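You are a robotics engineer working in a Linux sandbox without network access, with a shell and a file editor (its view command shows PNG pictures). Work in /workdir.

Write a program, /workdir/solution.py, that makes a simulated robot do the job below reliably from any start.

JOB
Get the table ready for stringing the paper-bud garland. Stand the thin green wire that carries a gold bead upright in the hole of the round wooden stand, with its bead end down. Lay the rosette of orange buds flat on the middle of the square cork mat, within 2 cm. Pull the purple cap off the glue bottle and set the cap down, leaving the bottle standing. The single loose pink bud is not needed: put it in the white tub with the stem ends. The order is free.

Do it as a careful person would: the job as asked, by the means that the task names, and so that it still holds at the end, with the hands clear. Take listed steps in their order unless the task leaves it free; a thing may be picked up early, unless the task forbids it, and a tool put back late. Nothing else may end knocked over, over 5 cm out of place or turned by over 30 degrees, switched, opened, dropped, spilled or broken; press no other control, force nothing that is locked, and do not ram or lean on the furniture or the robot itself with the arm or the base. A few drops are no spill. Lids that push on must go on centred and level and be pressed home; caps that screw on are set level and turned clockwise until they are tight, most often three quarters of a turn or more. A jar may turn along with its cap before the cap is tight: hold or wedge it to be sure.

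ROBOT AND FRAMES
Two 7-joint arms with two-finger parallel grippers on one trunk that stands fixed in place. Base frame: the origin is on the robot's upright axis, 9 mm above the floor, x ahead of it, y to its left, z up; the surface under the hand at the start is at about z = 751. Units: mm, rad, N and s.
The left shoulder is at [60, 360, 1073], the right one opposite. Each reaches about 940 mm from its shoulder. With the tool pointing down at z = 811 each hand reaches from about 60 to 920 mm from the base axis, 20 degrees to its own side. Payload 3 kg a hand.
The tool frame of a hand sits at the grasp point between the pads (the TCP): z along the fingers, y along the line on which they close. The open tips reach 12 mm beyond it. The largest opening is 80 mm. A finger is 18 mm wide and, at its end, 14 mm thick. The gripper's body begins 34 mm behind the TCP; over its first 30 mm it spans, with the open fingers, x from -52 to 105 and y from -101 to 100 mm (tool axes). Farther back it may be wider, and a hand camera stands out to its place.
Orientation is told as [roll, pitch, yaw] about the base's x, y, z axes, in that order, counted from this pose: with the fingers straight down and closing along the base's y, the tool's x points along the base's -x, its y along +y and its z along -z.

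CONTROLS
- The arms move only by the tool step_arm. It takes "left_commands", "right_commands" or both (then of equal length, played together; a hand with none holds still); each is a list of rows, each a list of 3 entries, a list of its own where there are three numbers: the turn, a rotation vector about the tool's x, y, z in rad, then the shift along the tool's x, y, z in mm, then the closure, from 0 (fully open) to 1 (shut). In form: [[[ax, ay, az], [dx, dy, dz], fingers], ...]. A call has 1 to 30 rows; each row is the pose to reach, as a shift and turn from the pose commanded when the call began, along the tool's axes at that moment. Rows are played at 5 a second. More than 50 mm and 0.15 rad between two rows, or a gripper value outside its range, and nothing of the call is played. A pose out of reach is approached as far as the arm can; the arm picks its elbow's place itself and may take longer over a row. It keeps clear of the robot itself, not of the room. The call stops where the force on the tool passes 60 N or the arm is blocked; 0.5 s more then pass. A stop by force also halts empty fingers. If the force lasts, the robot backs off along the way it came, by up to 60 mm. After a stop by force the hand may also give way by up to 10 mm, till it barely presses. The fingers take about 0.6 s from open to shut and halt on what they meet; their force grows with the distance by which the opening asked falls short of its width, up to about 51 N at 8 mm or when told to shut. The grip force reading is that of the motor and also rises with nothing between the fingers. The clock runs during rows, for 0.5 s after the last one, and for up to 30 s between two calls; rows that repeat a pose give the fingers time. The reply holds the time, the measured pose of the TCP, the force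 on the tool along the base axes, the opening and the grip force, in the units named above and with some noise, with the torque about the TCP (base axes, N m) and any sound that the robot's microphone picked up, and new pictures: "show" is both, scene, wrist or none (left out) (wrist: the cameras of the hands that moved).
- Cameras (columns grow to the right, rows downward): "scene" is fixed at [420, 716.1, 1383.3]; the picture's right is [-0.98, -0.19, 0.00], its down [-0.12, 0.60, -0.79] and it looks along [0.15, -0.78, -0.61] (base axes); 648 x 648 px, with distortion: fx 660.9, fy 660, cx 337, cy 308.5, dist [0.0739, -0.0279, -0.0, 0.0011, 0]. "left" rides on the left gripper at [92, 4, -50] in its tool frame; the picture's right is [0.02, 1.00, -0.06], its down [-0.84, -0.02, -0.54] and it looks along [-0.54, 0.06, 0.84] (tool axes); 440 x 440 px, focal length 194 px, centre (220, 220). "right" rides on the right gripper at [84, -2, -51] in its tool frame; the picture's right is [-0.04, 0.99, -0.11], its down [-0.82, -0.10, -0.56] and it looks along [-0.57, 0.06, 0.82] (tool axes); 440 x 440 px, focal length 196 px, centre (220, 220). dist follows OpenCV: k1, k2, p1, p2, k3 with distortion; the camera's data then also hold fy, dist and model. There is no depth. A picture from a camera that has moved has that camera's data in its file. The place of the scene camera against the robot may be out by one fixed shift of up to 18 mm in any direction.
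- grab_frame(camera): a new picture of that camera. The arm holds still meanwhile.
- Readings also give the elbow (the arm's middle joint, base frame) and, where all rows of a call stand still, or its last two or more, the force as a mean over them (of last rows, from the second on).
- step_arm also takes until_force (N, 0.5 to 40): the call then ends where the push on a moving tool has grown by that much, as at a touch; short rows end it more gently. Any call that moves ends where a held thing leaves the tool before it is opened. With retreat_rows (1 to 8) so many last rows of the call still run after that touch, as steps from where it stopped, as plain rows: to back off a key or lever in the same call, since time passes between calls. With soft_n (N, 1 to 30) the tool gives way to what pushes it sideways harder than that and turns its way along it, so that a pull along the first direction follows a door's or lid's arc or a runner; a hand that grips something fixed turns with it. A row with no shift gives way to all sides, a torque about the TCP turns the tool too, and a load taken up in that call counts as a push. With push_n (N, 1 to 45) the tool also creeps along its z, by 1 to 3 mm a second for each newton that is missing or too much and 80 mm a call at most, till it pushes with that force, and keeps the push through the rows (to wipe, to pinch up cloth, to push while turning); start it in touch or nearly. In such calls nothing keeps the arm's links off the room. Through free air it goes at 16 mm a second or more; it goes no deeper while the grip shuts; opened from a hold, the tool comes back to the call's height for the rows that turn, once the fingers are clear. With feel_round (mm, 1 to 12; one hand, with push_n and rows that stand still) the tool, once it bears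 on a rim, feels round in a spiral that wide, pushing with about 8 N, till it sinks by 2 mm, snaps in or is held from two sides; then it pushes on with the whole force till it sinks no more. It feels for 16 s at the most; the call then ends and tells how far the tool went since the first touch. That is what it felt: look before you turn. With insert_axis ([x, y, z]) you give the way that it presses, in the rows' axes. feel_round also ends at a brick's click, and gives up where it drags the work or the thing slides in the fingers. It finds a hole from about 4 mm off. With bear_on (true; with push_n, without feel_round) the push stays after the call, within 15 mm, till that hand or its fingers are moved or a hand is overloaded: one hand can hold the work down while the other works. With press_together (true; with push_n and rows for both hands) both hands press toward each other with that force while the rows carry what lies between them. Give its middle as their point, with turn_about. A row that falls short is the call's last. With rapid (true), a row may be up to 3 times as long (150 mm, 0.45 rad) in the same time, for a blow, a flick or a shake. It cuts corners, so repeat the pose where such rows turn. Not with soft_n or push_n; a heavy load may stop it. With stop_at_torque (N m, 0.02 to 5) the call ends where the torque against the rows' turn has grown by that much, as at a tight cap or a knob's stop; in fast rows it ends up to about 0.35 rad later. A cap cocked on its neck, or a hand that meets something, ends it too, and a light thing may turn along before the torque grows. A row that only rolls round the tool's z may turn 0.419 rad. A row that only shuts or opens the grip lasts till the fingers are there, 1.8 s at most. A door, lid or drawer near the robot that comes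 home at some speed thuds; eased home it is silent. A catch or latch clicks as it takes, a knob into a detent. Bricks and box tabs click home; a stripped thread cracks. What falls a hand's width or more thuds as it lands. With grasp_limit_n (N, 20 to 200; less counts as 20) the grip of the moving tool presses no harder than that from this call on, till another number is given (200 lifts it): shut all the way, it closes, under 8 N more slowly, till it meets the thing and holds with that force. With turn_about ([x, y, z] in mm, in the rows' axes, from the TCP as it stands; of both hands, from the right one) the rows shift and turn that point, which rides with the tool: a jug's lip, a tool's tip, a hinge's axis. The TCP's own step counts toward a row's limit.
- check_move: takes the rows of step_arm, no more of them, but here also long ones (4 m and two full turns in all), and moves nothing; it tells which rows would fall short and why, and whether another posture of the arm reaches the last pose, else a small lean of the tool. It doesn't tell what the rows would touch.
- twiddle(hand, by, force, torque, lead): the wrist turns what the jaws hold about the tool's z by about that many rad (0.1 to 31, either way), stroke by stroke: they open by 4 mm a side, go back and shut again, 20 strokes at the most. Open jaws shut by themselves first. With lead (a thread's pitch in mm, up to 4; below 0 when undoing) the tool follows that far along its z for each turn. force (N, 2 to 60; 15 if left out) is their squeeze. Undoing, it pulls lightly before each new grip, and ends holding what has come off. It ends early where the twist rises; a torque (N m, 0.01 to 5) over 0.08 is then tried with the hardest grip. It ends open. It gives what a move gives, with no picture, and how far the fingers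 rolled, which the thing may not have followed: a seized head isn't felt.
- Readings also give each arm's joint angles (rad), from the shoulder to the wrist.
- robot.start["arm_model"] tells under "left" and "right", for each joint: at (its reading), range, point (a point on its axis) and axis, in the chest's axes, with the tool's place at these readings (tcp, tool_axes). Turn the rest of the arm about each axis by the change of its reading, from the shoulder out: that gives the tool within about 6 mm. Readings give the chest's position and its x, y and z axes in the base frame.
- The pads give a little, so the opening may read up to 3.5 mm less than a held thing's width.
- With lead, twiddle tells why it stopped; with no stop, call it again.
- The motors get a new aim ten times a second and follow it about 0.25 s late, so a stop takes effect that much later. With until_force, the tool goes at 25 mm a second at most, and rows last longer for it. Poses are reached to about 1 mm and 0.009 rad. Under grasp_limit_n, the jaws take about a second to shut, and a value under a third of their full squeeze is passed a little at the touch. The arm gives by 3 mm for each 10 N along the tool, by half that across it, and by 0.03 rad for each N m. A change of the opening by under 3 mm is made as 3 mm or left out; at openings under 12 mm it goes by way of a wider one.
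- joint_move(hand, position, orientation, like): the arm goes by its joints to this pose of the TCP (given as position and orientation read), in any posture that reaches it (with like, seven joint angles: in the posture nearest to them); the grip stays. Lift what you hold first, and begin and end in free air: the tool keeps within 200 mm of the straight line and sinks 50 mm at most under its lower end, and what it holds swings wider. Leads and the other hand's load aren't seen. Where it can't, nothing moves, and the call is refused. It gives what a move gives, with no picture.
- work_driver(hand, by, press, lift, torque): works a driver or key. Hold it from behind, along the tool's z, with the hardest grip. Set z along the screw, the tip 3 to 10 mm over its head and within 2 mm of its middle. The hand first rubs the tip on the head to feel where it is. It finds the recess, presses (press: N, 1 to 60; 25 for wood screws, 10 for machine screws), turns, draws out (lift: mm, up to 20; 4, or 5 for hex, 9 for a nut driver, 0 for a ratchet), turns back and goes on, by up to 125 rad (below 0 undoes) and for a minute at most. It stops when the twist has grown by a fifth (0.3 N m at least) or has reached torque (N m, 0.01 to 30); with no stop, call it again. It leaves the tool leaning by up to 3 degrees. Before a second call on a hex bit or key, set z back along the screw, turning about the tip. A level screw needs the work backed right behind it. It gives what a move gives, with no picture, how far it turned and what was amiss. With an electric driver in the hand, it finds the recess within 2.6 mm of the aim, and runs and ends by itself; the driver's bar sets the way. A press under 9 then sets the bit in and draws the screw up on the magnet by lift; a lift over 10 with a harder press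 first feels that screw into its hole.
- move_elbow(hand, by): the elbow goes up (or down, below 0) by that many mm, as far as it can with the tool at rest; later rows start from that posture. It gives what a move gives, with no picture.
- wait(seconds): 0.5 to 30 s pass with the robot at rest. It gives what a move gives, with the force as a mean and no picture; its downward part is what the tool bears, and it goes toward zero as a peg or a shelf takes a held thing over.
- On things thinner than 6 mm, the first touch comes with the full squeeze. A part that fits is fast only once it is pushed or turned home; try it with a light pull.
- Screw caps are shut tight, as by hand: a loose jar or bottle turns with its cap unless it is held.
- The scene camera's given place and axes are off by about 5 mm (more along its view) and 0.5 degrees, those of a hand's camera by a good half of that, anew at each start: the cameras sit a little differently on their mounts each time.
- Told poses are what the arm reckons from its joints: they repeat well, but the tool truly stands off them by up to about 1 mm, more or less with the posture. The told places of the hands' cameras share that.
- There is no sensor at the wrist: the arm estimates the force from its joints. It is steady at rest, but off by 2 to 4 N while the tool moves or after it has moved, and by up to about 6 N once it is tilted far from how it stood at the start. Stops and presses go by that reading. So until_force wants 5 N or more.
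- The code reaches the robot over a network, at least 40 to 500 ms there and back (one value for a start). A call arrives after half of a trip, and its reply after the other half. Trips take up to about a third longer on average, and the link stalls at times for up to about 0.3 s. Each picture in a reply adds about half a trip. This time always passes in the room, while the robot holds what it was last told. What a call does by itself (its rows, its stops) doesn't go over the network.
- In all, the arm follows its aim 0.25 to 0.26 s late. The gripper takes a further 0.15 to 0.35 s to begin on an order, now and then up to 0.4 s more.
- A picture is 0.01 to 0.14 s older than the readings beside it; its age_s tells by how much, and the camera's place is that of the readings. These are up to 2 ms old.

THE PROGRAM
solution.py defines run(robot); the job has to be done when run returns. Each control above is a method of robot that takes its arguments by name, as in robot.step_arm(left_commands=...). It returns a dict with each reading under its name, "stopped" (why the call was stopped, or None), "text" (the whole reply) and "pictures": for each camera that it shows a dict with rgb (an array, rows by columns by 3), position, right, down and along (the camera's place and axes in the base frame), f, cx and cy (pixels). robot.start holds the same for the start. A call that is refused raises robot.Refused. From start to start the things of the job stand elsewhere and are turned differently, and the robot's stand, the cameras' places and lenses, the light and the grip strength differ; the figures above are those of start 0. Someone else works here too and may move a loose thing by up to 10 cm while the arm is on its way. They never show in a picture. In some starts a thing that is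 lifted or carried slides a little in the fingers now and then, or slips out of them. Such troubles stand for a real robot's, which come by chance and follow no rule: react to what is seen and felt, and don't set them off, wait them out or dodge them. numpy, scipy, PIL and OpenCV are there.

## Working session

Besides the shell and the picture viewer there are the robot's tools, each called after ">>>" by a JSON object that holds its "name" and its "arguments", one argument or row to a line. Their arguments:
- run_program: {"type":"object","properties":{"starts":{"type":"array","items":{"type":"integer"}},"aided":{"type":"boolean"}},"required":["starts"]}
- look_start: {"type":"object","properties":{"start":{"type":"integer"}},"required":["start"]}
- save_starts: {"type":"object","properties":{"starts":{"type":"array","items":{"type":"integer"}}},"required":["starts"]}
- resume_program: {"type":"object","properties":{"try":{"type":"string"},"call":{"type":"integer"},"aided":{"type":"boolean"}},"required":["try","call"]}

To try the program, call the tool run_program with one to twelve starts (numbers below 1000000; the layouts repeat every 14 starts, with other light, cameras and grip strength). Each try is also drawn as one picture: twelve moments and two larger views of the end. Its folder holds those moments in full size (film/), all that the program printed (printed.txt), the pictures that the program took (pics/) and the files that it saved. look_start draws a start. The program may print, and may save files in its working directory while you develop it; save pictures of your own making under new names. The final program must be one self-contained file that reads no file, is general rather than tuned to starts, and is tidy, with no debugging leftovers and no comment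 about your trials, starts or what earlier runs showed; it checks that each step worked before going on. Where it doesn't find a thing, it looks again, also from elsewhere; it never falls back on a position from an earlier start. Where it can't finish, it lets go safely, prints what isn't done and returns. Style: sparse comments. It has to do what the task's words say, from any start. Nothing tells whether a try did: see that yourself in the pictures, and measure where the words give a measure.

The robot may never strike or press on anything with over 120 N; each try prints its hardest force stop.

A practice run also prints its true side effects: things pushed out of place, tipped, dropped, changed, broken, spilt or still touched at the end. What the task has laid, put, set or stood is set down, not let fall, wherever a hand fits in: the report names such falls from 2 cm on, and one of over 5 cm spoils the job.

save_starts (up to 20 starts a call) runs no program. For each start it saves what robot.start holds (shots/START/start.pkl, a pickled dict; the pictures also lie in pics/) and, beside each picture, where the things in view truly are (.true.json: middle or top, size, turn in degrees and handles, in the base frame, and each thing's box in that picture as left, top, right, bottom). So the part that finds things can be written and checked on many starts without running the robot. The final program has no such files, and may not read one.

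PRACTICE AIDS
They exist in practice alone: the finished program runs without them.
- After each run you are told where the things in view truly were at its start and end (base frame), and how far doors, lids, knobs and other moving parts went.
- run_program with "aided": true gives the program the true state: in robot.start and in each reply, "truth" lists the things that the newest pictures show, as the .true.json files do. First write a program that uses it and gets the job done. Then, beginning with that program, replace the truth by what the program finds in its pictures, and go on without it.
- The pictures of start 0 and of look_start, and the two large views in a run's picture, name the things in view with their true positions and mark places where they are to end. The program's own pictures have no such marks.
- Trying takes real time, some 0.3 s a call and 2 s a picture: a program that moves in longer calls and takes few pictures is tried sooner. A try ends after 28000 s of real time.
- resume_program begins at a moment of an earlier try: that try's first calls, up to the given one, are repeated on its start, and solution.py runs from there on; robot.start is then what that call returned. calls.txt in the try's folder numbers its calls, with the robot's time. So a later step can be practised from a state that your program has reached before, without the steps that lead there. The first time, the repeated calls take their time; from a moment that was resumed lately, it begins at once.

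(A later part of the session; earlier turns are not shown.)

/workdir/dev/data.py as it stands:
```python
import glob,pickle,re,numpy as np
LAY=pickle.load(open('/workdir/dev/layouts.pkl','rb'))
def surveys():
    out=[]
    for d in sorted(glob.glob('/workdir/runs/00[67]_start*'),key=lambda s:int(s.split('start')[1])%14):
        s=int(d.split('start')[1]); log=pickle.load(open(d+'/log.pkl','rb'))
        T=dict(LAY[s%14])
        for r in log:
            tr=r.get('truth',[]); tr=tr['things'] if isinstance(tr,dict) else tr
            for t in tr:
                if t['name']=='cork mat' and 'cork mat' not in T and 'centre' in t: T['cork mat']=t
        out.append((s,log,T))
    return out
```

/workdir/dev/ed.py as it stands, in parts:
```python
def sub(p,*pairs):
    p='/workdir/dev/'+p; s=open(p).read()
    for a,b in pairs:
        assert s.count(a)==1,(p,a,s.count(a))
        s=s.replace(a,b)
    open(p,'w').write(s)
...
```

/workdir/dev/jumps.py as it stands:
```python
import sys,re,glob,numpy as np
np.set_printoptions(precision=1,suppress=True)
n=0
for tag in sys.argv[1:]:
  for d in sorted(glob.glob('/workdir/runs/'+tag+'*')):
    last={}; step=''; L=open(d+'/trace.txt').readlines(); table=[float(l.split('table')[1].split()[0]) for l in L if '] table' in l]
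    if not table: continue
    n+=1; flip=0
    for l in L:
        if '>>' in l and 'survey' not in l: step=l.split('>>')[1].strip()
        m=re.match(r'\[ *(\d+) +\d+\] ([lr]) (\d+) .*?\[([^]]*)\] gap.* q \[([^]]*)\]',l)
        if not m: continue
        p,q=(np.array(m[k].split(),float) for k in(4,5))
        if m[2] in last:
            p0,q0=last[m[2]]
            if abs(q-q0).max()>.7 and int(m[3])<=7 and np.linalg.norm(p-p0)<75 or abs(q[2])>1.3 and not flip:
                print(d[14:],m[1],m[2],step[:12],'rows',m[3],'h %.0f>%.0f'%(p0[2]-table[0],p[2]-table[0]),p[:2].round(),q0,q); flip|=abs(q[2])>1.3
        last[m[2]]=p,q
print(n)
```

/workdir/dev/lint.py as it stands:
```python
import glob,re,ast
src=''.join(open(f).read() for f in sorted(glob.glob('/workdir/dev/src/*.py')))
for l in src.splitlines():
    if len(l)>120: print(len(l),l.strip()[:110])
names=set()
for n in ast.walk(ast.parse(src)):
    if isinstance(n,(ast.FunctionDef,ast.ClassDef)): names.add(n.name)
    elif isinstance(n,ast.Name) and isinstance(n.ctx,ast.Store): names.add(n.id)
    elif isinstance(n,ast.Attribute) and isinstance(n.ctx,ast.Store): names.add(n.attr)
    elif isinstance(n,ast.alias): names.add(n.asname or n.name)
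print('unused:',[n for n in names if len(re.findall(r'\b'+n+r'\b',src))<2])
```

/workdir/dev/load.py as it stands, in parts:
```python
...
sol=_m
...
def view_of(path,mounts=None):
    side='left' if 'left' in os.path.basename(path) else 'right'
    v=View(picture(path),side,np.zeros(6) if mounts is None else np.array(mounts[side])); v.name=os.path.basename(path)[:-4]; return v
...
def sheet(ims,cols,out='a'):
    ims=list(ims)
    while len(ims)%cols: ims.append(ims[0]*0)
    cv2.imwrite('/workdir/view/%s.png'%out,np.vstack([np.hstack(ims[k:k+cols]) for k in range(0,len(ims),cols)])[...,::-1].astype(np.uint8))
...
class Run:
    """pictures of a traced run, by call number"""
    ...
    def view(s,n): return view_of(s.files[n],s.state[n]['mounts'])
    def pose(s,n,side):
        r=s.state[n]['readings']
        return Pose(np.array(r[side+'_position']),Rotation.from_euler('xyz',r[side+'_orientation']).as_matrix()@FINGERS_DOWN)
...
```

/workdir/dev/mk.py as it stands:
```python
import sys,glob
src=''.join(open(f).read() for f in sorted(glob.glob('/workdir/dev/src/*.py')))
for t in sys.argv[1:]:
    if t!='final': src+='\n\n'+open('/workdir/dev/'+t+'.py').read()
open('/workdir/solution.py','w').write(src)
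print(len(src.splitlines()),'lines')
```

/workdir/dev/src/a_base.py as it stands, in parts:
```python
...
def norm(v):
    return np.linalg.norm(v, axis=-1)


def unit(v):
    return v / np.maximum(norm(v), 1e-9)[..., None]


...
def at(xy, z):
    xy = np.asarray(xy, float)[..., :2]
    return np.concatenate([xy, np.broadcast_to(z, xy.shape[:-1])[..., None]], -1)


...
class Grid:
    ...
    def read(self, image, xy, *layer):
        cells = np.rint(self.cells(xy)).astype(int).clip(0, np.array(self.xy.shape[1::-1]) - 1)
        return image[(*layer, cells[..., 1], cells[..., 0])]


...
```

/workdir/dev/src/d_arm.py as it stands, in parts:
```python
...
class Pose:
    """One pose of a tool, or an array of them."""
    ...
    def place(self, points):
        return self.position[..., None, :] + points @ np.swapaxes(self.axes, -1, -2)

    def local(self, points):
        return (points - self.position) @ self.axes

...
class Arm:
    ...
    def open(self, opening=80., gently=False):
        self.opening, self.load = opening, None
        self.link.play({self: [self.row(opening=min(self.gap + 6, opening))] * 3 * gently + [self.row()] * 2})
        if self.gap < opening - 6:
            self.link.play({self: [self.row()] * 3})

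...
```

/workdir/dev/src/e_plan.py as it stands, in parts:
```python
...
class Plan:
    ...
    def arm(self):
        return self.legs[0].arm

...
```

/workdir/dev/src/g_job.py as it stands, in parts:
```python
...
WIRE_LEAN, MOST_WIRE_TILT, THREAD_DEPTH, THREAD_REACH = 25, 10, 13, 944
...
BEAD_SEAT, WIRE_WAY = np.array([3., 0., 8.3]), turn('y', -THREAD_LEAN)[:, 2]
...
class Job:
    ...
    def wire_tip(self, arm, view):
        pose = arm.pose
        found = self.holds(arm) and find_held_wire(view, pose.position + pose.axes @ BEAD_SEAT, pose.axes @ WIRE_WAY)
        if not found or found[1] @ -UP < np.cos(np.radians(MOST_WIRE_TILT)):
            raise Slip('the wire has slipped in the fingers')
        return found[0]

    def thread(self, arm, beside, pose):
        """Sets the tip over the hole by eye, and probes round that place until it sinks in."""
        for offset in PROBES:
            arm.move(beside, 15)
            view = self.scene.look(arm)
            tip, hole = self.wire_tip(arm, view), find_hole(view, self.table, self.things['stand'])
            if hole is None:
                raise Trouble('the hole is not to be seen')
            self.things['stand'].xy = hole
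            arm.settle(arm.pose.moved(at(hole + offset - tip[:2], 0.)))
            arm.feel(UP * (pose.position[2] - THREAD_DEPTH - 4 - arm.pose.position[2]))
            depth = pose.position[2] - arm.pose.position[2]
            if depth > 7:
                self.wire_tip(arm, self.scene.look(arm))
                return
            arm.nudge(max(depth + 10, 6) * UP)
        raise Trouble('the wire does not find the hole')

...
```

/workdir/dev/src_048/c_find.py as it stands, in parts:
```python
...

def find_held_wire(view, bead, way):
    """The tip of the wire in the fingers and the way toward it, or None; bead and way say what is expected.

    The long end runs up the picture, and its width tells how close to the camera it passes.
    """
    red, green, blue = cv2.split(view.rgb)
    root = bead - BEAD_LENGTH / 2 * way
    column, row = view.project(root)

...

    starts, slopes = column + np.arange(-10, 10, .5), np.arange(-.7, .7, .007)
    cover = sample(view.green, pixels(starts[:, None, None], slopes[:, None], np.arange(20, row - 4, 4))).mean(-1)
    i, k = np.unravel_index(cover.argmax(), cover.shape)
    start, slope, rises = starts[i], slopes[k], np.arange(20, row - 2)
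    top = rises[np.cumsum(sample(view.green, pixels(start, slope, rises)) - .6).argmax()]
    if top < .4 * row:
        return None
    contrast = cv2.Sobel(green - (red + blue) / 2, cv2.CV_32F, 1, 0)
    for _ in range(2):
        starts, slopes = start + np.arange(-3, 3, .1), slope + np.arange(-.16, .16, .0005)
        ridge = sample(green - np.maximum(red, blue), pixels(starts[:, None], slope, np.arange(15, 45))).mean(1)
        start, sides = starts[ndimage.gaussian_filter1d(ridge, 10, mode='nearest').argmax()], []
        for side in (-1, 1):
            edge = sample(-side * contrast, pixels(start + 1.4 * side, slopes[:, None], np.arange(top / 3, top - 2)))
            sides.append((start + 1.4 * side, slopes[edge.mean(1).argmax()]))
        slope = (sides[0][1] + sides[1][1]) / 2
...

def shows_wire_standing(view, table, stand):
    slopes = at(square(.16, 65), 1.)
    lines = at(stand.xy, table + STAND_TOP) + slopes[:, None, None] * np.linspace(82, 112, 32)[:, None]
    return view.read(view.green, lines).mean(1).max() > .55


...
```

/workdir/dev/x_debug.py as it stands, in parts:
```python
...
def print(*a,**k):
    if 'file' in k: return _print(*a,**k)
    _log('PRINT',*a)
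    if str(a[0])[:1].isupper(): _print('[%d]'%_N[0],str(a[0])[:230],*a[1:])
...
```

```bash
cd /workdir && cat dev/src/b_view.py; sed -n 170,201p dev/src/c_find.py
```

```text
# ---------------------------------------------------------------- pictures

class View:
    """One picture with its camera, and how much each of its pixels has of the colours that matter."""

    def __init__(self, picture, side, mount):
        self.side = side
        self.rgb = picture['rgb'].astype(np.float32)
        self.told = np.array([picture[k] for k in ('position', 'right', 'down', 'along')], float)
        self.remount(mount)
        self.focal = np.array([picture['f'], picture.get('fy', picture['f'])], float)
        self.centre = np.array([picture['cx'], picture['cy']], float) - 0.5
        self.dist = np.array(picture.get('dist', np.zeros(5)), float)
        self.light = self.rgb.mean(2)
        r, g, b = cv2.split(self.rgb / (self.rgb.max(2, keepdims=True) + 10))
        self.blue = ramp(b - r, .3, .55) * ramp(g - r, .03, .15) * ramp(b - g, -.02, .08)
        self.solid = 1 - self.blue
        self.warm = ramp(r - b, .08, .25) * ramp(g - b, -.04, .04) * ramp(r - g, -.06, .02)
        self.purple = ramp(np.minimum(r, b) - g, .03, .14) * ramp(b - r, 0, .1) * ramp(b - g, .2, .35)
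        self.violet = ramp(r - g, -.05, .04) * ramp(b - r, 0, .1) * ramp(b - g, .2, .35)
        self.pink = ramp(r - g, .06, .2) * ramp(b - g, -.08, .02) * ramp(b - r, .35, .15)
        self.green = ramp(g - r, .04, .16) * ramp(g - b, -.16, .02)
        self.gold = ramp(r - b, -.3, 0)
        self.pale = ramp(np.minimum(np.minimum(r, g), b), .45, .6)

    def remount(self, mount):
        """Corrects the camera's told pose by a shift and a turn in its own axes."""
        self.origin = self.told[0] + mount[:3] @ self.told[1:]
        self.axes = Rotation.from_rotvec(mount[3:]).as_matrix() @ self.told[1:]

    def distort(self, n):
        if not self.dist.any():
            return n
        k1, k2, p1, p2, k3 = self.dist
        x, y = n[..., 0], n[..., 1]
        r = np.minimum(x * x + y * y, 1.)
        tangent = np.stack([2 * p1 * x * y + p2 * (r + 2 * x * x), p1 * (r + 2 * y * y) + 2 * p2 * x * y], -1)
        return n * (1 + r * (k1 + r * (k2 + r * k3)))[..., None] + tangent

    def project(self, points):
        c = (points - self.origin) @ self.axes.T
        pixels = self.distort(np.clip(c[..., :2] / np.maximum(c[..., 2:], 1.), -3, 3)) * self.focal + self.centre
        return np.where(c[..., 2:] > 1, pixels, -99.)

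    def ray(self, pixels):
        n = goal = (np.asarray(pixels, float) - self.centre) / self.focal
        for _ in range(4 * self.dist.any()):
            n = n + goal - self.distort(n)
        return unit(at(n, 1.) @ self.axes)

    def on_plane(self, pixels, z):
        ray = self.ray(pixels)
        return (self.origin + ray * ((z - self.origin[2]) / np.minimum(ray[..., 2], -1e-3))[..., None])[..., :2]

    def read(self, image, points):
        return sample(image, self.project(points))

    def framed(self, pixels):
        return ((pixels > 0) & (pixels < np.array(self.light.shape[::-1]) - 1)).all(-1)

    def pixel_size(self, point):
        return max((point - self.origin) @ self.axes[2], 1.) / self.focal[0]

    def spots(self, image, z, least, most):
        """The middle pixel and all pixels of each patch of that colour whose area, at that height, is in bounds."""
        for pixels in blobs(image > .4, 2):
            weights = image[pixels[:, 1], pixels[:, 0]]
            middle = np.average(pixels, 0, weights)
            point = at(self.on_plane(middle, z), z)
            area = weights.sum() * self.pixel_size(point) ** 2 * (self.ray(middle) @ self.axes[2])
            if 200 < norm(point[:2]) < 1100 and least < area < most:
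                yield middle, pixels

    def islands(self, z, least, most):
        """Middles of the things on the blue cloth whose half width is within the bounds."""
        cover = cv2.medianBlur((self.read(self.blue, at(GRID.xy, z)) < .5).astype(np.uint8), 3)
        width = cv2.distanceTransform(cover, cv2.DIST_L2, 5) * GRID.step
        peaks = (width >= cv2.dilate(width, disc(4)) - 2) & (width > least) & (width < most)
        return [GRID.corner + GRID.step * cells.mean(0) for cells in blobs(peaks)]

    def edges(self, points, image, reach, count=56):
        """Looks for the edge of a colour round the outline of a convex body: normals, distances, how clean."""
        hull = cv2.convexHull(self.project(points).astype(np.float32))[:, 0].astype(float)
        sides = np.roll(hull, -1, 0) - hull
        run = np.r_[0, np.cumsum(norm(sides))]
        marks = (np.arange(count) + .5) * run[-1] / count
        k = np.clip(np.searchsorted(run, marks) - 1, 0, len(hull) - 1)
        outline = hull[k] + unit(sides[k]) * (marks - run[k])[:, None]
        normals = unit(sides[k])[:, ::-1] * [1, -1]
        pixels = outline[:, None] + normals[:, None] * np.linspace(-reach, reach, 15)[:, None]
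        values = sample(image, pixels)
        clean = (values[:, :2].mean(1) - values[:, -2:].mean(1) > .6) & self.framed(pixels).all(1)
        return normals, (outline * normals).sum(1) + (values.mean(1) - .5) * 2 * reach * 15 / 14, clean

    def fit(self, parts, xy, z, yaw=None, reaches=(14, 8, 4, 3)):
        """Fits convex parts, each with its colour, to the picture: place, yaw and the share of outline matched."""
        def placed(points, guess):
            return points @ turn('z', guess[2]).T + at(guess[:2], z)

        def misfit(guess):
            return np.concatenate([(self.project(placed(points, guess)) @ normals.T).max(0) + guess[3] - distances
                                   for (points, _), (normals, distances, _) in zip(parts, found)])

        guess = np.array([*xy, yaw or 0., 0.])
        size = self.pixel_size(at(xy, z))
        for reach in reaches:
            found = [self.edges(placed(points, guess), image, max(2.5, min(reach, np.ptp(points[:, 0]) / 3) / size))
                     for points, image in parts]
            clean = np.concatenate([part[2] for part in found])
            if clean.mean() < .2:
                return guess[:2], guess[2], 0.
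            stiffness = np.array([.02, .02, 9. if yaw is None else .02, 1.5])
            start = guess * [1, 1, 1, 0]
            guess = least_squares(lambda g: np.r_[misfit(g)[clean], (g - start) * stiffness], guess,
                                  loss='soft_l1', f_scale=.7, max_nfev=6).x
        matched = clean & (abs(misfit(guess)) < 1 + .8 / size)
        return guess[:2], guess[2], matched.mean() * ramp(abs(guess[3]), 2.5 + 2 / size, 1.2 + 1.5 / size)
        yield Thing('bud', xy, yaw, base, score * apart_from_rosette(xy, known))


def find_wire(view, table, known):
    """The place is that of the bead, the yaw points from the far end toward it."""
    z, yaws = table + BEAD_RADIUS, np.arange(0, 360, .5)
    run = np.arange(WIRE_STUB + 4, WIRE_LENGTH - WIRE_STUB - 6, 2.)
    heights = z - run[:, None] * WIRE_SLOPE
    for middle, _ in view.spots(view.gold, z, 20, 200):
        xy = view.on_plane(middle, z)
        line, side = xy - circles(run, len(yaws)), heading(yaws + 90) * (1.5 + 1.7 * view.pixel_size(at(xy, z)))
        left, centre, right = (view.read(view.rgb[..., 2], at(line + k * side, heights)) for k in (-1, 0, 1))
        dips = np.clip((np.minimum(left, right) - centre) / (centre + 40), -.1, .15).mean(0)
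        dips = ndimage.gaussian_filter1d(dips - np.median(dips), 1, mode='wrap')
        best = dips.argmax()
        around = view.read(view.blue, at(xy + circles((11, 15)), z)).mean()
        along = view.read(view.blue, at(line[:16, best] + [[side[best]], [-side[best]]], z)).mean()
        shine = view.read(view.warm, at(xy + circles((1, 3)), z)).mean()
        score = ramp(dips[best], .008, .035) * ramp(around, .5, .85) * ramp(along, .4, .8) * ramp(shine, 0, .2)
        yield Thing('wire', xy, yaws[best], 0, score * apart_from_rosette(xy, known))


def find_hole(view, table, stand):
    """The place of the dark spot with wood all round it in the middle of the stand, or None."""
    places = stand.xy + square(8, 65)
    red = view.read(view.rgb[..., 0], at(places[:, None, None] + circles((.5, 1.2, 4.5), 12), table + STAND_TOP))
    dark = 1 - red[:, :2].mean((1, 2)) / (np.percentile(red[:, 2], 20, axis=1) + 1)
    if dark.max() < .2:
        return None
    return np.average(places, 0, (dark - .7 * dark.max()).clip(0) * (norm(places - places[dark.argmax()]) < 3))
```

```bash
cd /workdir && cat > /tmp/t.py <<'E'
import sys,time; sys.path.insert(0,'/workdir/dev')
from load import *
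R=Run('050_start117')
ims=[]
for n in (203,383,632):
    v=R.view(n); r,g,b=cv2.split(v.rgb)
    for im in (v.rgb, np.dstack([(g-(r+b)/2)*3+100]*3).clip(0,255), np.dstack([(g-b)/(g+b+20)*300+128]*3).clip(0,255)):
        ims.append(cv2.resize(im[0:290,190:245],None,fx=3,fy=3,interpolation=cv2.INTER_NEAREST))
    if n==383:
        for row in (5,30,80,150): print(row,v.rgb[row,208:236].astype(int).T)
sheet(ims,9)
E
python /tmp/t.py
```

```text
5 [[ 98  98  98  95  95  96  94  94  95  94  97  97  60  27  19  18  20  21  24  27  31  40  44  49  56  59  64  73]
 [ 91  91  91  90  89  90  88  87  89  88  92  97  69  47  45  43  42  46  53  60  66  77  87  96 107 117 124 125]
 [ 89  89  88  85  85  87  85  84  86  84  86  89  55  25  18  15  16  17  19  20  22  29  32  35  39  44  50  63]]
30 [[ 99  98  99 101  98  98  97  97  96  96  95  47  18  19  19  21  23  26  33  37  47  50  53  57  57  71  41  29]
 [ 92  90  91  91  92  93  92  92  92  92  96  55  36  42  43  48  53  59  69  77  91  99 107 114 118 136 112 104]
 [ 89  88  88  89  89  90  88  88  87  87  88  39  14  15  14  16  19  20  23  28  34  37  41  48  71 135 165 189]]
80 [[ 20  17  15  15  16  16  19  34  37  17  19  21  25  28  34  40  44  47  51  56  70  41  29  29  30  35  34  37]
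 [119 115 115 114 116 116 116 118 100  53  45  46  52  58  70  82  91 102 110 119 143 123 116 119 121 123 123 123]
 [219 216 215 214 216 217 214 203 156  74  35  20  21  24  28  32  35  39  51  83 153 186 208 216 217 221 219 221]]
150 [[ 18  20  26  31  50  22  11  25  32  37  43  45  56  73  51  37  29  27  27  29  27  27  31  28  26  26  25  25]
 [140 142 147 149 148  87  52  56  64  76  91 100 119 151 148 146 144 144 144 144 145 146 148 143 142 142 142 143]
 [242 243 246 239 216 118  49  35  34  35  41  50  92 171 214 237 242 243 242 243 243 244 247 243 242 243 242 243]]
```

View /workdir/view/a.png

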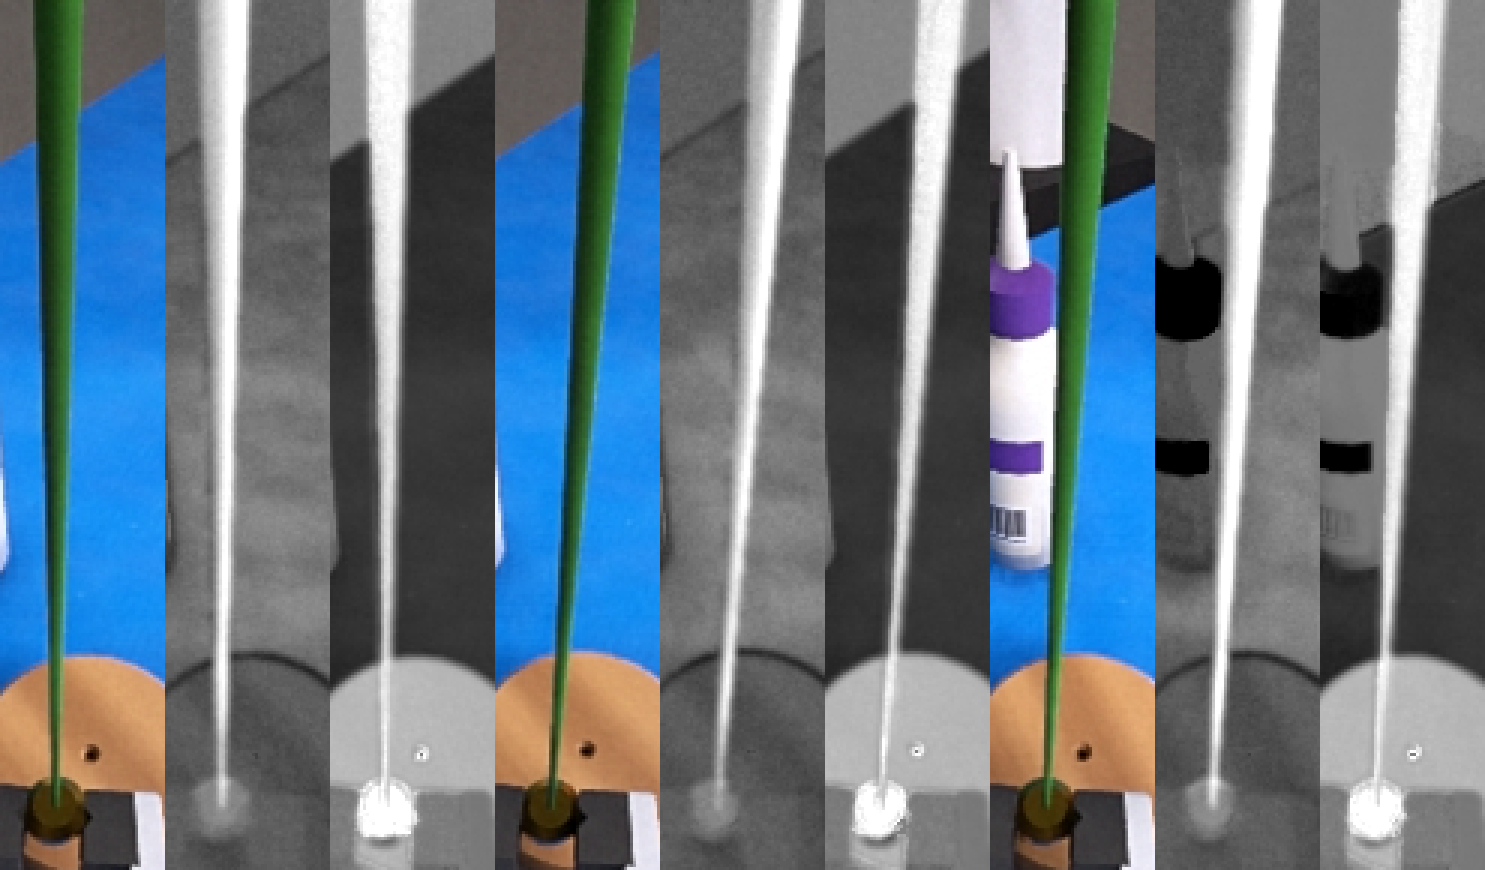

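```bash
cd /workdir && cat > dev/mk_held.py <<'E'
import sys,time,pickle; sys.path.insert(0,'/workdir/dev')
from load import *
out=[]
for d in sorted(glob.glob('/workdir/runs/0[3-9]*')):
    if not os.path.exists(d+'/state.pkl'): continue
    try: R=Run(os.path.basename(d))
    except Exception as e: continue
    if len(R.files)!=len(R.state): continue
    for n,f in R.files.items():
        side='left' if 'left' in os.path.basename(f) else 'right'
        S=R.state[n]; T=S['truth']
        if 'wire' not in T or side+'_finger_gap' not in S['readings']: continue
        P=R.pose(n,side)
        if not 8<S['readings'][side+'_finger_gap']<15 or (P.axes@WIRE_WAY)[2]>-.98: continue
        loc=P.local(np.array(T['wire'][0]))
        if norm(loc-[42,0,-8])>20: continue
        out.append(dict(tag=os.path.basename(d),n=n,file=f,mounts=S['mounts'],pos=P.position,axes=P.axes,mid=np.array(T['wire'][0]),tilt=T['wire'][2]))
pickle.dump(out,open('/workdir/dev/held.pkl','wb')); print(len(out),len({o['tag'].split('_')[1] for o in out}))
E
python dev/mk_held.py
cat > /tmp/t.py <<'E'
import sys,time,pickle; sys.path.insert(0,'/workdir/dev')
from load import *
src=open('/workdir/dev/src/c_find.py').read(); src=src[src.index('def find_held_wire'):src.index('def shows_wire_standing')]
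old="contrast = cv2.Sobel(green - (red + blue) / 2, cv2.CV_32F, 1, 0)"
V={'old':src,
 'norm':src.replace(old,"contrast = cv2.Sobel((green - (red + blue) / 2) / (green + 20), cv2.CV_32F, 1, 0)"),
 'mag':src.replace(old,"contrast = norm(cv2.Sobel(view.rgb, cv2.CV_32F, 1, 0)) * np.tanh(3 * cv2.Sobel(cv2.blur(view.green, (5, 5)), cv2.CV_32F, 1, 0))"),
 'luma':src.replace(old,"contrast = abs(cv2.Sobel(view.light, cv2.CV_32F, 1, 0)) * np.tanh(3 * cv2.Sobel(cv2.blur(view.green, (5, 5)), cv2.CV_32F, 1, 0))"),
 'green':src.replace(old,"contrast = cv2.Sobel(view.green, cv2.CV_32F, 1, 0)"),
}
F={}
for k,s in V.items():
    g=dict(sol.__dict__); exec(s,g); F[k]=g['find_held_wire']
D=pickle.load(open('/workdir/dev/held.pkl','rb'))
cnt=Counter(); E={k:[] for k in V}; tags=[]
for o in D:
    s=o['tag'].split('_')[1]; cnt[s]+=1
    if cnt[s]>6 and s!='start117': continue
    v=view_of(o['file'],o['mounts']); P=Pose(o['pos'],o['axes']); bead=P.place(BEAD_SEAT[None])[0]; way=P.axes@WIRE_WAY
    A=np.array([unit(at(P.axes[:,2],0.)),P.axes[:,1]]); true=np.degrees(A@unit(o['mid']-bead))
    row=[]
    for k,f in F.items():
        r=f(v,bead,way); e=np.nan if r is None else np.degrees(A@-r[1])[0]-true[0]
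        E[k].append(e); row.append(e)
    tags.append(s)
    if np.nanmax(np.abs(row[1:]))>2.5: print(o['tag'],o['n'],true.round(1),o['tilt'],np.round(row,1))
for k,e in E.items():
    e=np.array(e); print(k,'nan',np.isnan(e).sum(),'median',np.nanmedian(e).round(2),'mad',np.nanmedian(abs(e-np.nanmedian(e))).round(2),'p90',np.nanpercentile(abs(e-np.nanmedian(e)),[90,98,100]).round(1), '117',np.nanmedian(e[np.array(tags)=='start117']).round(1))
E
python /tmp/t.py
```

```text
331 47
030_start1 137 [4.6 0.1] 4 [-0.3  0.3 -0.1 -0.1 -3.1]
030_start1 139 [ 5.2 -1.1] 4 [-1.3 -0.7 -1.1 -1.3 -4.1]
030_start5 122 [ 0.9 -1. ] 1 [-0.  -0.5 -0.9 -0.9 -2.6]
030_start7 189 [4.8 0.1] 3 [-2.5 -3.4 -2.5 -2.4 -3.1]
030_start7 191 [ 4.2 -0.5] 3 [-1.6 -2.9 -1.7 -1.6 -2.3]
030_start8 126 [ 0.3 -1.2] 0 [-0.3  0.5  0.1  0.1 -2.6]
031_start1 6 [ 5.1 -0.9] 4 [-1.  -0.1 -0.8 -0.8 -3.7]
031_start1 8 [ 5.  -0.6] 4 [-1.5 -0.6 -0.8 -0.6 -4.4]
031_start1 21 [ 5.2 -0.2] 4 [-1.9 -0.9 -0.9 -0.4 -4.6]
031_start1 26 [ 5.6 -1.6] 4 [-1.7 -0.2 -0.7 -0.2 -4.5]
034_start10 144 [ 0.4 -1.3] 1 [-1.3 -0.1  0.1  0.1 -3.6]
034_start10 146 [-0.3 -0.3] 1 [-0.8  0.5  1.7  2.1 -3.1]
034_start10 150 [ 0.8 -0.9] 1 [-1.8 -0.3  0.1  0.5 -3.7]
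034_start3 123 [ 1.6 -0.3] 1 [-1.2  0.7  1.7  1.9 -2.9]
035_start15 145 [-0.   0.8] 0 [-0.9  0.1  0.1  0.1 -2.8]
035_start16 163 [-0.3  0.2] 1 [1.4 4.  1.3 1.4 2.3]
035_start16 203 [-0.3 -0.4] 1 [1.8 3.6 2.  2.  2.6]
035_start16 211 [-0.3 -0.6] 1 [1.8 3.6 1.7 2.1 3.2]
035_start27 139 [0.4 0.1] 1 [-0.8  0.3  0.   0.  -2.5]
035_start27 141 [ 0.9 -0.3] 1 [-1.5 -0.4 -0.6 -0.5 -3.2]
040_start10 27 [-0.3 -0.5] 0 [-0.8  0.7  0.4  0.6 -3. ]
040_start10 29 [ 0.7 -0.2] 0 [-1.7 -0.4  0.5  0.7 -3.8]
040_start10 34 [-0.2 -0.7] 0 [-1.1  0.3  0.3  0.4 -3.3]
040_start28 48 [0.5 0.6] 1 [-2.  -1.1 -0.4 -0.1 -3.4]
040_start28 51 [0.3 1.3] 0 [-1.9 -1.  -0.5 -0.2 -3.6]
040_start28 58 [-0.2  0.7] 0 [ 1.1  2.1  0.5  0.6 -3. ]
040_start4 27 [ 0.2 -0. ] 1 [-0.8  0.2 -0.2 -0.  -2.8]
040_start4 34 [0.2 0.7] 1 [-0.9  0.1 -0.3 -0.2 -2.9]
040_start4 37 [0.1 0. ] 1 [-0.7  0.2 -0.3 -0.2 -2.8]
040_start4 39 [ 0.1 -0.6] 0 [-1.2 -0.7 -1.1 -1.1 -3.3]
040_start4 44 [ 0.2 -0.2] 1 [-0.5  0.3 -0.3 -0.  -2.6]
040_start46 27 [3.4 0.6] 2 [-2.4 -0.8 -1.3  0.7 -3.5]
040_start46 29 [2.5 0.5] 2 [-1.8 -1.6  2.3  3.2 -3.1]
040_start46 69 [ 1.2 -1.5] 1 [-2.1 -2.4 -2.1 -2.1 -2.8]
044_start32 161 [1.5 0.5] 1 [-1.4 -0.7 -0.7 -0.5 -3.5]
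044_start32 167 [ 0.5 -0.1] 1 [-0.5  0.1  0.2  0.5 -2.6]
046_start101 125 [0.2 0.2] 1 [ 0.   0.7 -0.3  1.2 -2.6]
046_start101 131 [0.9 0. ] 1 [-0.8 -0.5 -0.9 -0.9 -3.4]
046_start104 288 [ 1.4 -0. ] 1 [-1.2 -0.7 -1.2 -1.2 -3.1]
046_start104 290 [1.4 0.9] 1 [-1.2 -0.5 -0.4 -0.1 -3. ]
046_start104 296 [2.  0.7] 1 [-1.8 -1.1 -0.9 -0.8 -3.3]
046_start107 149 [ 6.6 -0.7] 6 [-1.8 -2.8 -1.8 -1.8 -1.4]
046_start108 124 [1.3 0. ] 1 [-2.2 -1.1 -1.3 -1.2 -3.2]
046_start108 134 [3.9 0.4] 4 [-2.1 -1.   0.5  0.8 -3.6]
046_start108 142 [4.6 0.9] 3 [-2.9 -1.9 -0.4 -0.1 -4.4]
046_start108 150 [5.7 1.7] 4 [-3.4 -2.1 -0.4 -0.1 -5. ]
046_start108 156 [7. 1.] 4 [-4.6 -3.5 -1.7 -1.5 -6.6]
046_start109 217 [5.5 0.2] 4 [-2.  -2.8 -3.2  1.5 -2.8]
046_start109 223 [4.2 0.4] 4 [-1.  -1.6 -2.1  2.5 -2. ]
046_start109 228 [4.5 0.4] 4 [-1.2 -1.9 -2.3  2.5 -2.3]
046_start109 235 [5.8 0.9] 4 [-2.6 -3.5 -3.5  1.1 -3.7]
046_start109 243 [5.3 0. ] 4 [-2.  -2.9 -2.9  1.7 -2.9]
046_start110 250 [ 6.2 -0.4] 5 [-2.  -1.7 -2.4  0.7 -4. ]
046_start110 252 [ 6.7 -0.7] 5 [-2.8 -2.3 -0.7  0.3 -4.8]
046_start110 256 [ 5.3 -0.4] 5 [-1.9 -1.6  0.6  1.3 -4. ]
046_start111 142 [-0.1 -0.9] 0 [2.  2.6 1.9 2.  1.6]
046_start113 238 [0.1 1. ] 0 [-1.1 -0.5 -0.3  0.1 -3.6]
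046_start113 240 [-0.2  0.3] 0 [-1.2 -0.9 -0.5 -0.5 -3.3]
046_start113 246 [-0.1  0.4] 0 [-1.2 -1.  -1.6 -2.3 -3.1]
047_start113 136 [0.2 0.8] 0 [-1.1 -0.9 -0.9 -0.4 -3.4]
047_start113 138 [0.1 1.6] 0 [-0.9 -0.6 -1.5  0.  -2.8]
047_start113 141 [0.3 1.8] 0 [-0.9 -0.9 -1.6 -2.  -2.6]
048_start115 128 [0.3 0.3] 0 [-0.8  0.  -0.2  0.  -2.7]
048_start115 130 [1.8 0.8] 1 [-1.8 -0.9 -1.  -0.9 -3.3]
048_start116 160 [ 0.2 -0.5] 0 [-0.4  0.2  0.4  0.7 -2.8]
048_start116 164 [-0.1 -0.1] 0 [-0.1  0.5  0.9  1.  -2.7]
048_start117 224 [-0.5 -0.5] 0 [1.5 0.8 0.3 4.3 0. ]
048_start117 232 [-0.6 -0.6] 1 [ 1.2  0.5  0.1  3.6 -0. ]
048_start117 240 [ 2.9 -0.3] 4 [ 3.   1.1  0.6  7.4 -0.1]
048_start117 246 [4.2 0.5] 4 [ 1.9 -0.  -0.8  6.9 -1.2]
048_start117 249 [4.1 0.8] 4 [ 1.8  0.2 -0.5  6.9 -0.3]
048_start119 125 [2.2 0.2] 1 [-1.9 -1.2 -2.2 -0.9 -3.5]
048_start119 127 [ 1.9 -0.9] 2 [-1.  -0.9 -1.7  0.3 -2.7]
048_start119 130 [ 3.7 -0.4] 3 [-1.9 -1.9 -2.5  0.  -3.8]
048_start120 132 [4.1 0.2] 2 [-2.6 -2.  -2.2 -2.2 -3.8]
048_start120 134 [ 4.  -0.2] 2 [-2.5 -2.1 -2.3 -2.3 -4.1]
048_start120 137 [ 3.6 -0.3] 2 [-2.4 -2.  -1.6 -1.6 -4.4]
048_start121 174 [-0.6 -0. ] 1 [2.  2.5 2.2 2.1 1.3]
048_start122 123 [1.2 0.5] 0 [-1.7 -1.2 -1.7 -1.7 -2.7]
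048_start123 121 [0.9 0.1] 1 [-1.5 -0.1  0.1  0.6 -3.7]
048_start123 123 [ 0.1 -0.2] 0 [-1.2 -0.   0.6  1.  -3.4]
048_start123 126 [ 0.5 -0.1] 0 [-1.5 -0.1  0.6  1.1 -3.6]
050_start114 224 [0.6 0.5] 0 [-1.8 -0.5 -0.5  0.  -2.8]
050_start116 202 [ 0.6 -0.7] 1 [-0.3  1.   0.1  0.1 -2.5]
050_start116 204 [ 0.4 -0.4] 1 [-0.7  0.4  0.5  0.7 -3. ]
050_start116 210 [ 0.3 -0.6] 0 [-1.   0.1  0.1  0.4 -3.4]
050_start117 152 [6.1 0.7] 5 [11.4  2.4  2.4  3.7  0.7]
050_start117 154 [6.3 0.2] 5 [12.6  2.9  1.6  2.8  1. ]
050_start117 250 [7.5 0.1] 7 [12.   3.9  3.2  4.3  1.4]
050_start117 252 [ 8.  -0.4] 7 [12.8  3.3  2.3  3.3  1.9]
050_start117 480 [5.4 0.3] 5 [14.7  3.6  2.5  3.4  1.9]
050_start117 482 [ 5.6 -0. ] 5 [14.8  2.7  1.3  2.4  1.8]
050_start117 636 [-0.9 -0.2] 0 [7.7 3.9 2.6 3.3 1.5]
old nan 3 median -0.51 mad 0.69 p90 [ 2.4 18.4 24.4] 117 12.0
norm nan 3 median 0.18 mad 0.86 p90 [2.3 3.6 3.8] 117 1.6
mag nan 3 median 0.06 mad 0.7 p90 [1.9 2.5 3.5] 117 1.0
luma nan 3 median 0.39 mad 0.79 p90 [2.1 3.5 7. ] 117 1.9
green nan 3 median -1.78 mad 1.18 p90 [2.8 4.  5. ] 117 0.7/tmp/t.py:26: RuntimeWarning: All-NaN slice encountered
  if np.nanmax(np.abs(row[1:]))>2.5: print(o['tag'],o['n'],true.round(1),o['tilt'],np.round(row,1))
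```

```bash
cd /workdir && cat dev/ed.py && python - <<'E'
import sys; sys.path.insert(0,'dev')
from ed import *
sub('src/c_find.py',"    contrast = cv2.Sobel(green - (red + blue) / 2, cv2.CV_32F, 1, 0)\n",
"    into_green = np.tanh(3 * cv2.Sobel(cv2.blur(view.green, (5, 5)), cv2.CV_32F, 1, 0))\n    contrast = into_green * norm(cv2.Sobel(view.rgb, cv2.CV_32F, 1, 0))\n")
E
cat > dev/ev_held2.py <<'E'
import sys,time,pickle; sys.path.insert(0,'/workdir/dev')
from load import *
D=pickle.load(open('/workdir/dev/held.pkl','rb')); ims=[]; E=[]
for o in D:
    v=view_of(o['file'],o['mounts']); P=Pose(o['pos'],o['axes']); bead=P.place(BEAD_SEAT[None])[0]; way=P.axes@WIRE_WAY
    A=np.array([unit(at(P.axes[:,2],0.)),P.axes[:,1]]); true=np.degrees(A@unit(o['mid']-bead))
    r=find_held_wire(v,bead,way); e=np.full(2,np.nan) if r is None else np.degrees(A@-r[1])-true
    E.append(e)
    if not norm(e)<3.6: print(o['tag'],o['n'],true.round(1),o['tilt'],e.round(1)); ims.append(v.rgb)
print(np.nanpercentile(abs(np.array(E)),[50,90,98,100],axis=0))
if ims: sheet(ims[:9],3)
E
python dev/ev_held2.py
```

```text
def sub(p,*pairs):
    p='/workdir/dev/'+p; s=open(p).read()
    for a,b in pairs:
        assert s.count(a)==1,(p,a,s.count(a))
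        s=s.replace(a,b)
    open(p,'w').write(s)
def between(p,a,b,new):
    p='/workdir/dev/'+p; s=open(p).read(); i=s.index(a); k=s.index(b,i) if b else len(s)
    open(p,'w').write(s[:i]+new+s[k:])
040_start46 34 [-6.8  0.6] 9 [nan nan]
040_start46 37 [-8.4  0.7] 9 [nan nan]
040_start46 39 [-7.5  0.3] 9 [nan nan]
040_start46 76 [-4.5 -1.5] 4 [ 36.  -19.4]
040_start46 79 [-4.8 -1.5] 5 [ 34.8 -18.9]
040_start46 81 [-4.4 -1. ] 4 [ 35.2 -19.6]
046_start108 150 [5.7 1.7] 4 [-3.4 -1.3]
046_start108 156 [7. 1.] 4 [-4.6 -0.7]
048_start117 123 [-0.6  0. ] 0 [23.8  0.1]
048_start117 125 [ 0.1 -0.5] 1 [23.8  0.6]
050_start117 152 [6.1 0.7] 5 [11.4 -0.2]
050_start117 154 [6.3 0.2] 5 [12.6  0.3]
050_start117 201 [ 0.7 -1. ] 1 [15.3 -0.5]
050_start117 203 [ 0.4 -0.7] 1 [16.1 -0.9]
050_start117 250 [7.5 0.1] 7 [12.   0.4]
050_start117 252 [ 8.  -0.4] 7 [12.8  0.8]
050_start117 299 [ 0.  -0.3] 1 [16.4 -0.9]
050_start117 301 [-0.  -0.8] 1 [16.1 -0.5]
050_start117 383 [ 1.1 -0.2] 1 [18.9  0.8]
050_start117 433 [ 1.5 -0.1] 1 [19.3  0.7]
050_start117 480 [5.4 0.3] 5 [14.7  0.4]
050_start117 482 [ 5.6 -0. ] 5 [14.8  0.8]
050_start117 532 [2.5 0.6] 2 [17.3  0.1]
050_start117 582 [-0.3 -0.3] 1 [18.9  0.4]
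050_start117 636 [-0.9 -0.2] 0 [7.7 0.2]
[[ 0.94  0.42]
 [ 2.46  1.16]
 [18.89  1.73]
 [35.97 19.64]]Traceback (most recent call last):
  File "<stdin>", line 3, in <module>
  File "/workdir/dev/ed.py", line 3, in sub
    for a,b in pairs:
        ^^^
ValueError: too many values to unpack (expected 2)
```

View /workdir/view/a.png

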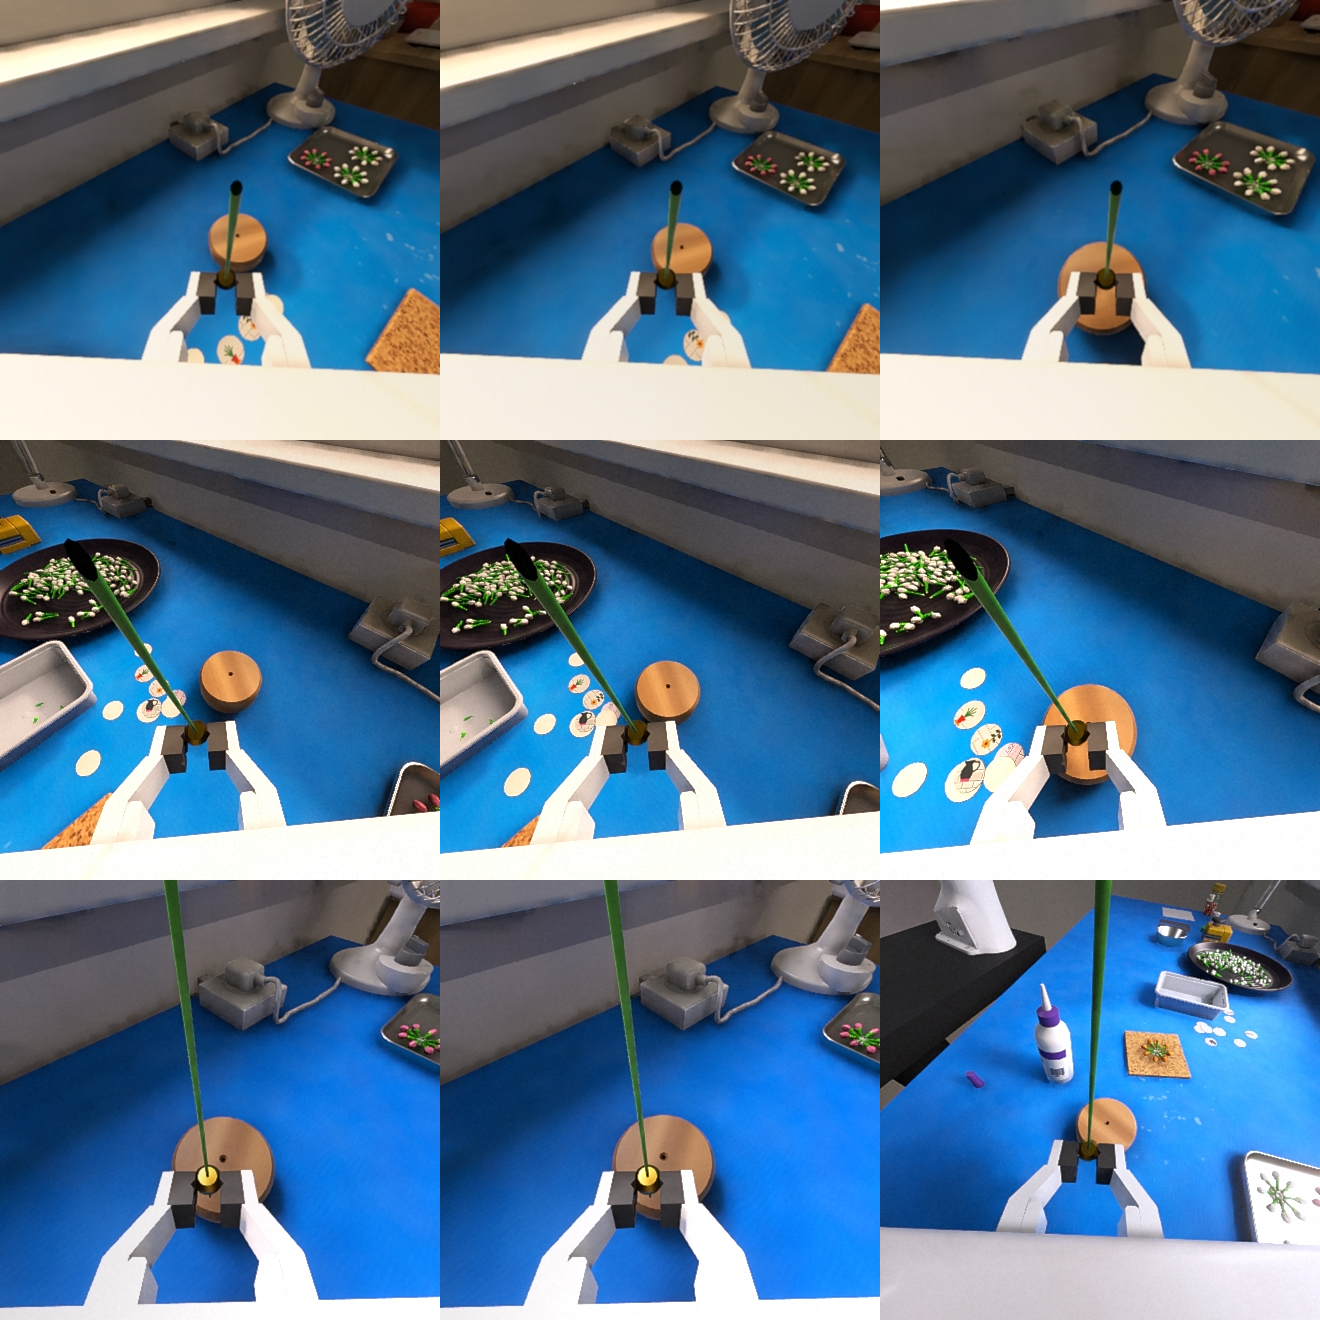

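```bash
cd /workdir && python - <<'E'
import sys; sys.path.insert(0,'dev')
from ed import *
sub('src/c_find.py',("    contrast = cv2.Sobel(green - (red + blue) / 2, cv2.CV_32F, 1, 0)\n",
"    into_green = np.tanh(3 * cv2.Sobel(cv2.blur(view.green, (5, 5)), cv2.CV_32F, 1, 0))\n    contrast = into_green * norm(cv2.Sobel(view.rgb, cv2.CV_32F, 1, 0))\n"))
sub('src/g_job.py',("""np.cos(np.radians(MOST_WIRE_TILT)):
            raise""","""np.cos(np.radians(MOST_WIRE_TILT)):
            arm.missed.append(pose)
            raise"""),("""            if hole is None:
""","""            if hole is None:
                arm.missed.append(beside)
"""))
E
python dev/ev_held2.py; python dev/pecks.py '050*'; python dev/jumps.py '050*' | tail -30; cat dev/ev_peck.py
```

```text
040_start46 34 [-6.8  0.6] 9 [nan nan]
040_start46 37 [-8.4  0.7] 9 [nan nan]
040_start46 39 [-7.5  0.3] 9 [nan nan]
046_start109 251 [ 5.8 -0.1] 4 [-3.7  0.3]
[[0.71 0.4 ]
 [1.82 1.15]
 [2.65 1.61]
 [3.68 1.98]]
050_start112 [2 0] t1 z-13
050_start114 [ 0 -1] t1 z-13
050_start116 [0 1] t0 z-13
050_start117 [0 0] t0 z-13
050_start121 [2 0] t0 z-13
050_start124 [1 0] t0 z-14
050_start112 160 r draw_stand_n rows 0 h 61>46 [519.  80.] [ 0.8  0.6 -0.   1.9  0.   0.6  0.4] [0.7 0.9 0.  1.3 0.2 1.4 0.4]
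050_start116 141 l draw_stand_n rows 0 h 62>44 [530.  56.] [ 0.6  0.4 -0.   2.2  0.   0.5  0.6] [0.5 0.7 0.  1.7 0.3 1.3 0.4]
050_start124 58 l transfer ros rows 0 h 150>170 [489.  54.] [ 0.7  0.2  0.   2.3 -0.   0.7  0.1] [ 0.6  0.1  0.   2.3 -0.   0.7 -0.7]
6
import sys,re; sys.path.insert(0,'/workdir/dev')
from holes import *
pts=[]
for R,n in hole_calls(*sys.argv[1:]):
    if n not in R.files: continue
    v=R.view(n); P=R.pose(n,v.side); bead=P.place(BEAD_SEAT[None])[0]; way=P.axes@WIRE_WAY
    f=find_held_wire(v,bead,way); h=find_hole(v,R.state[n]['table'],R.things(n)['stand'])
    if f is None or h is None: continue
    for l in open(R.dir+'/trace.txt'):
        m=re.match(r'\[ *(\d+)',l)
        if m and int(m[1])>n and (k:=re.search(r"until_force': \d+\} \[(.*?)\]",l)):
            p=np.array(k[1].split(),float); break
    A=np.array([unit(at(P.axes[:,2],0.)),P.axes[:,1]])[:,:2]
    d=A@(f[0][:2]+(p-P.position)[:2]-h); depth=R.state[n]['table']+28-(f[0][2]+p[2]-P.position[2])
    pts.append((*d,depth>7,R.dir[-12:],v.side)); 
im=np.full((800,800,3),255,np.uint8)
for k in range(-3,4): cv2.line(im,(400+130*k,0),(400+130*k,800),(200,200,200)); cv2.line(im,(0,400+130*k),(800,400+130*k),(200,200,200))
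for x,y,ok,name,side in pts:
    q=(int(400+130*x),int(400-130*y)); c=(0,160,0) if ok else (0,0,255)
    cv2.circle(im,q,4,c,-1); cv2.putText(im,name.split('start')[1]+side[0],(q[0]+4,q[1]-2),0,.4,c)
cv2.imwrite('/workdir/view/a.png',im)
```

```bash
cd /workdir && python dev/mk.py x_debug && python dev/lint.py
```

```text
1937 lines
unused: ['__getitem__']
```

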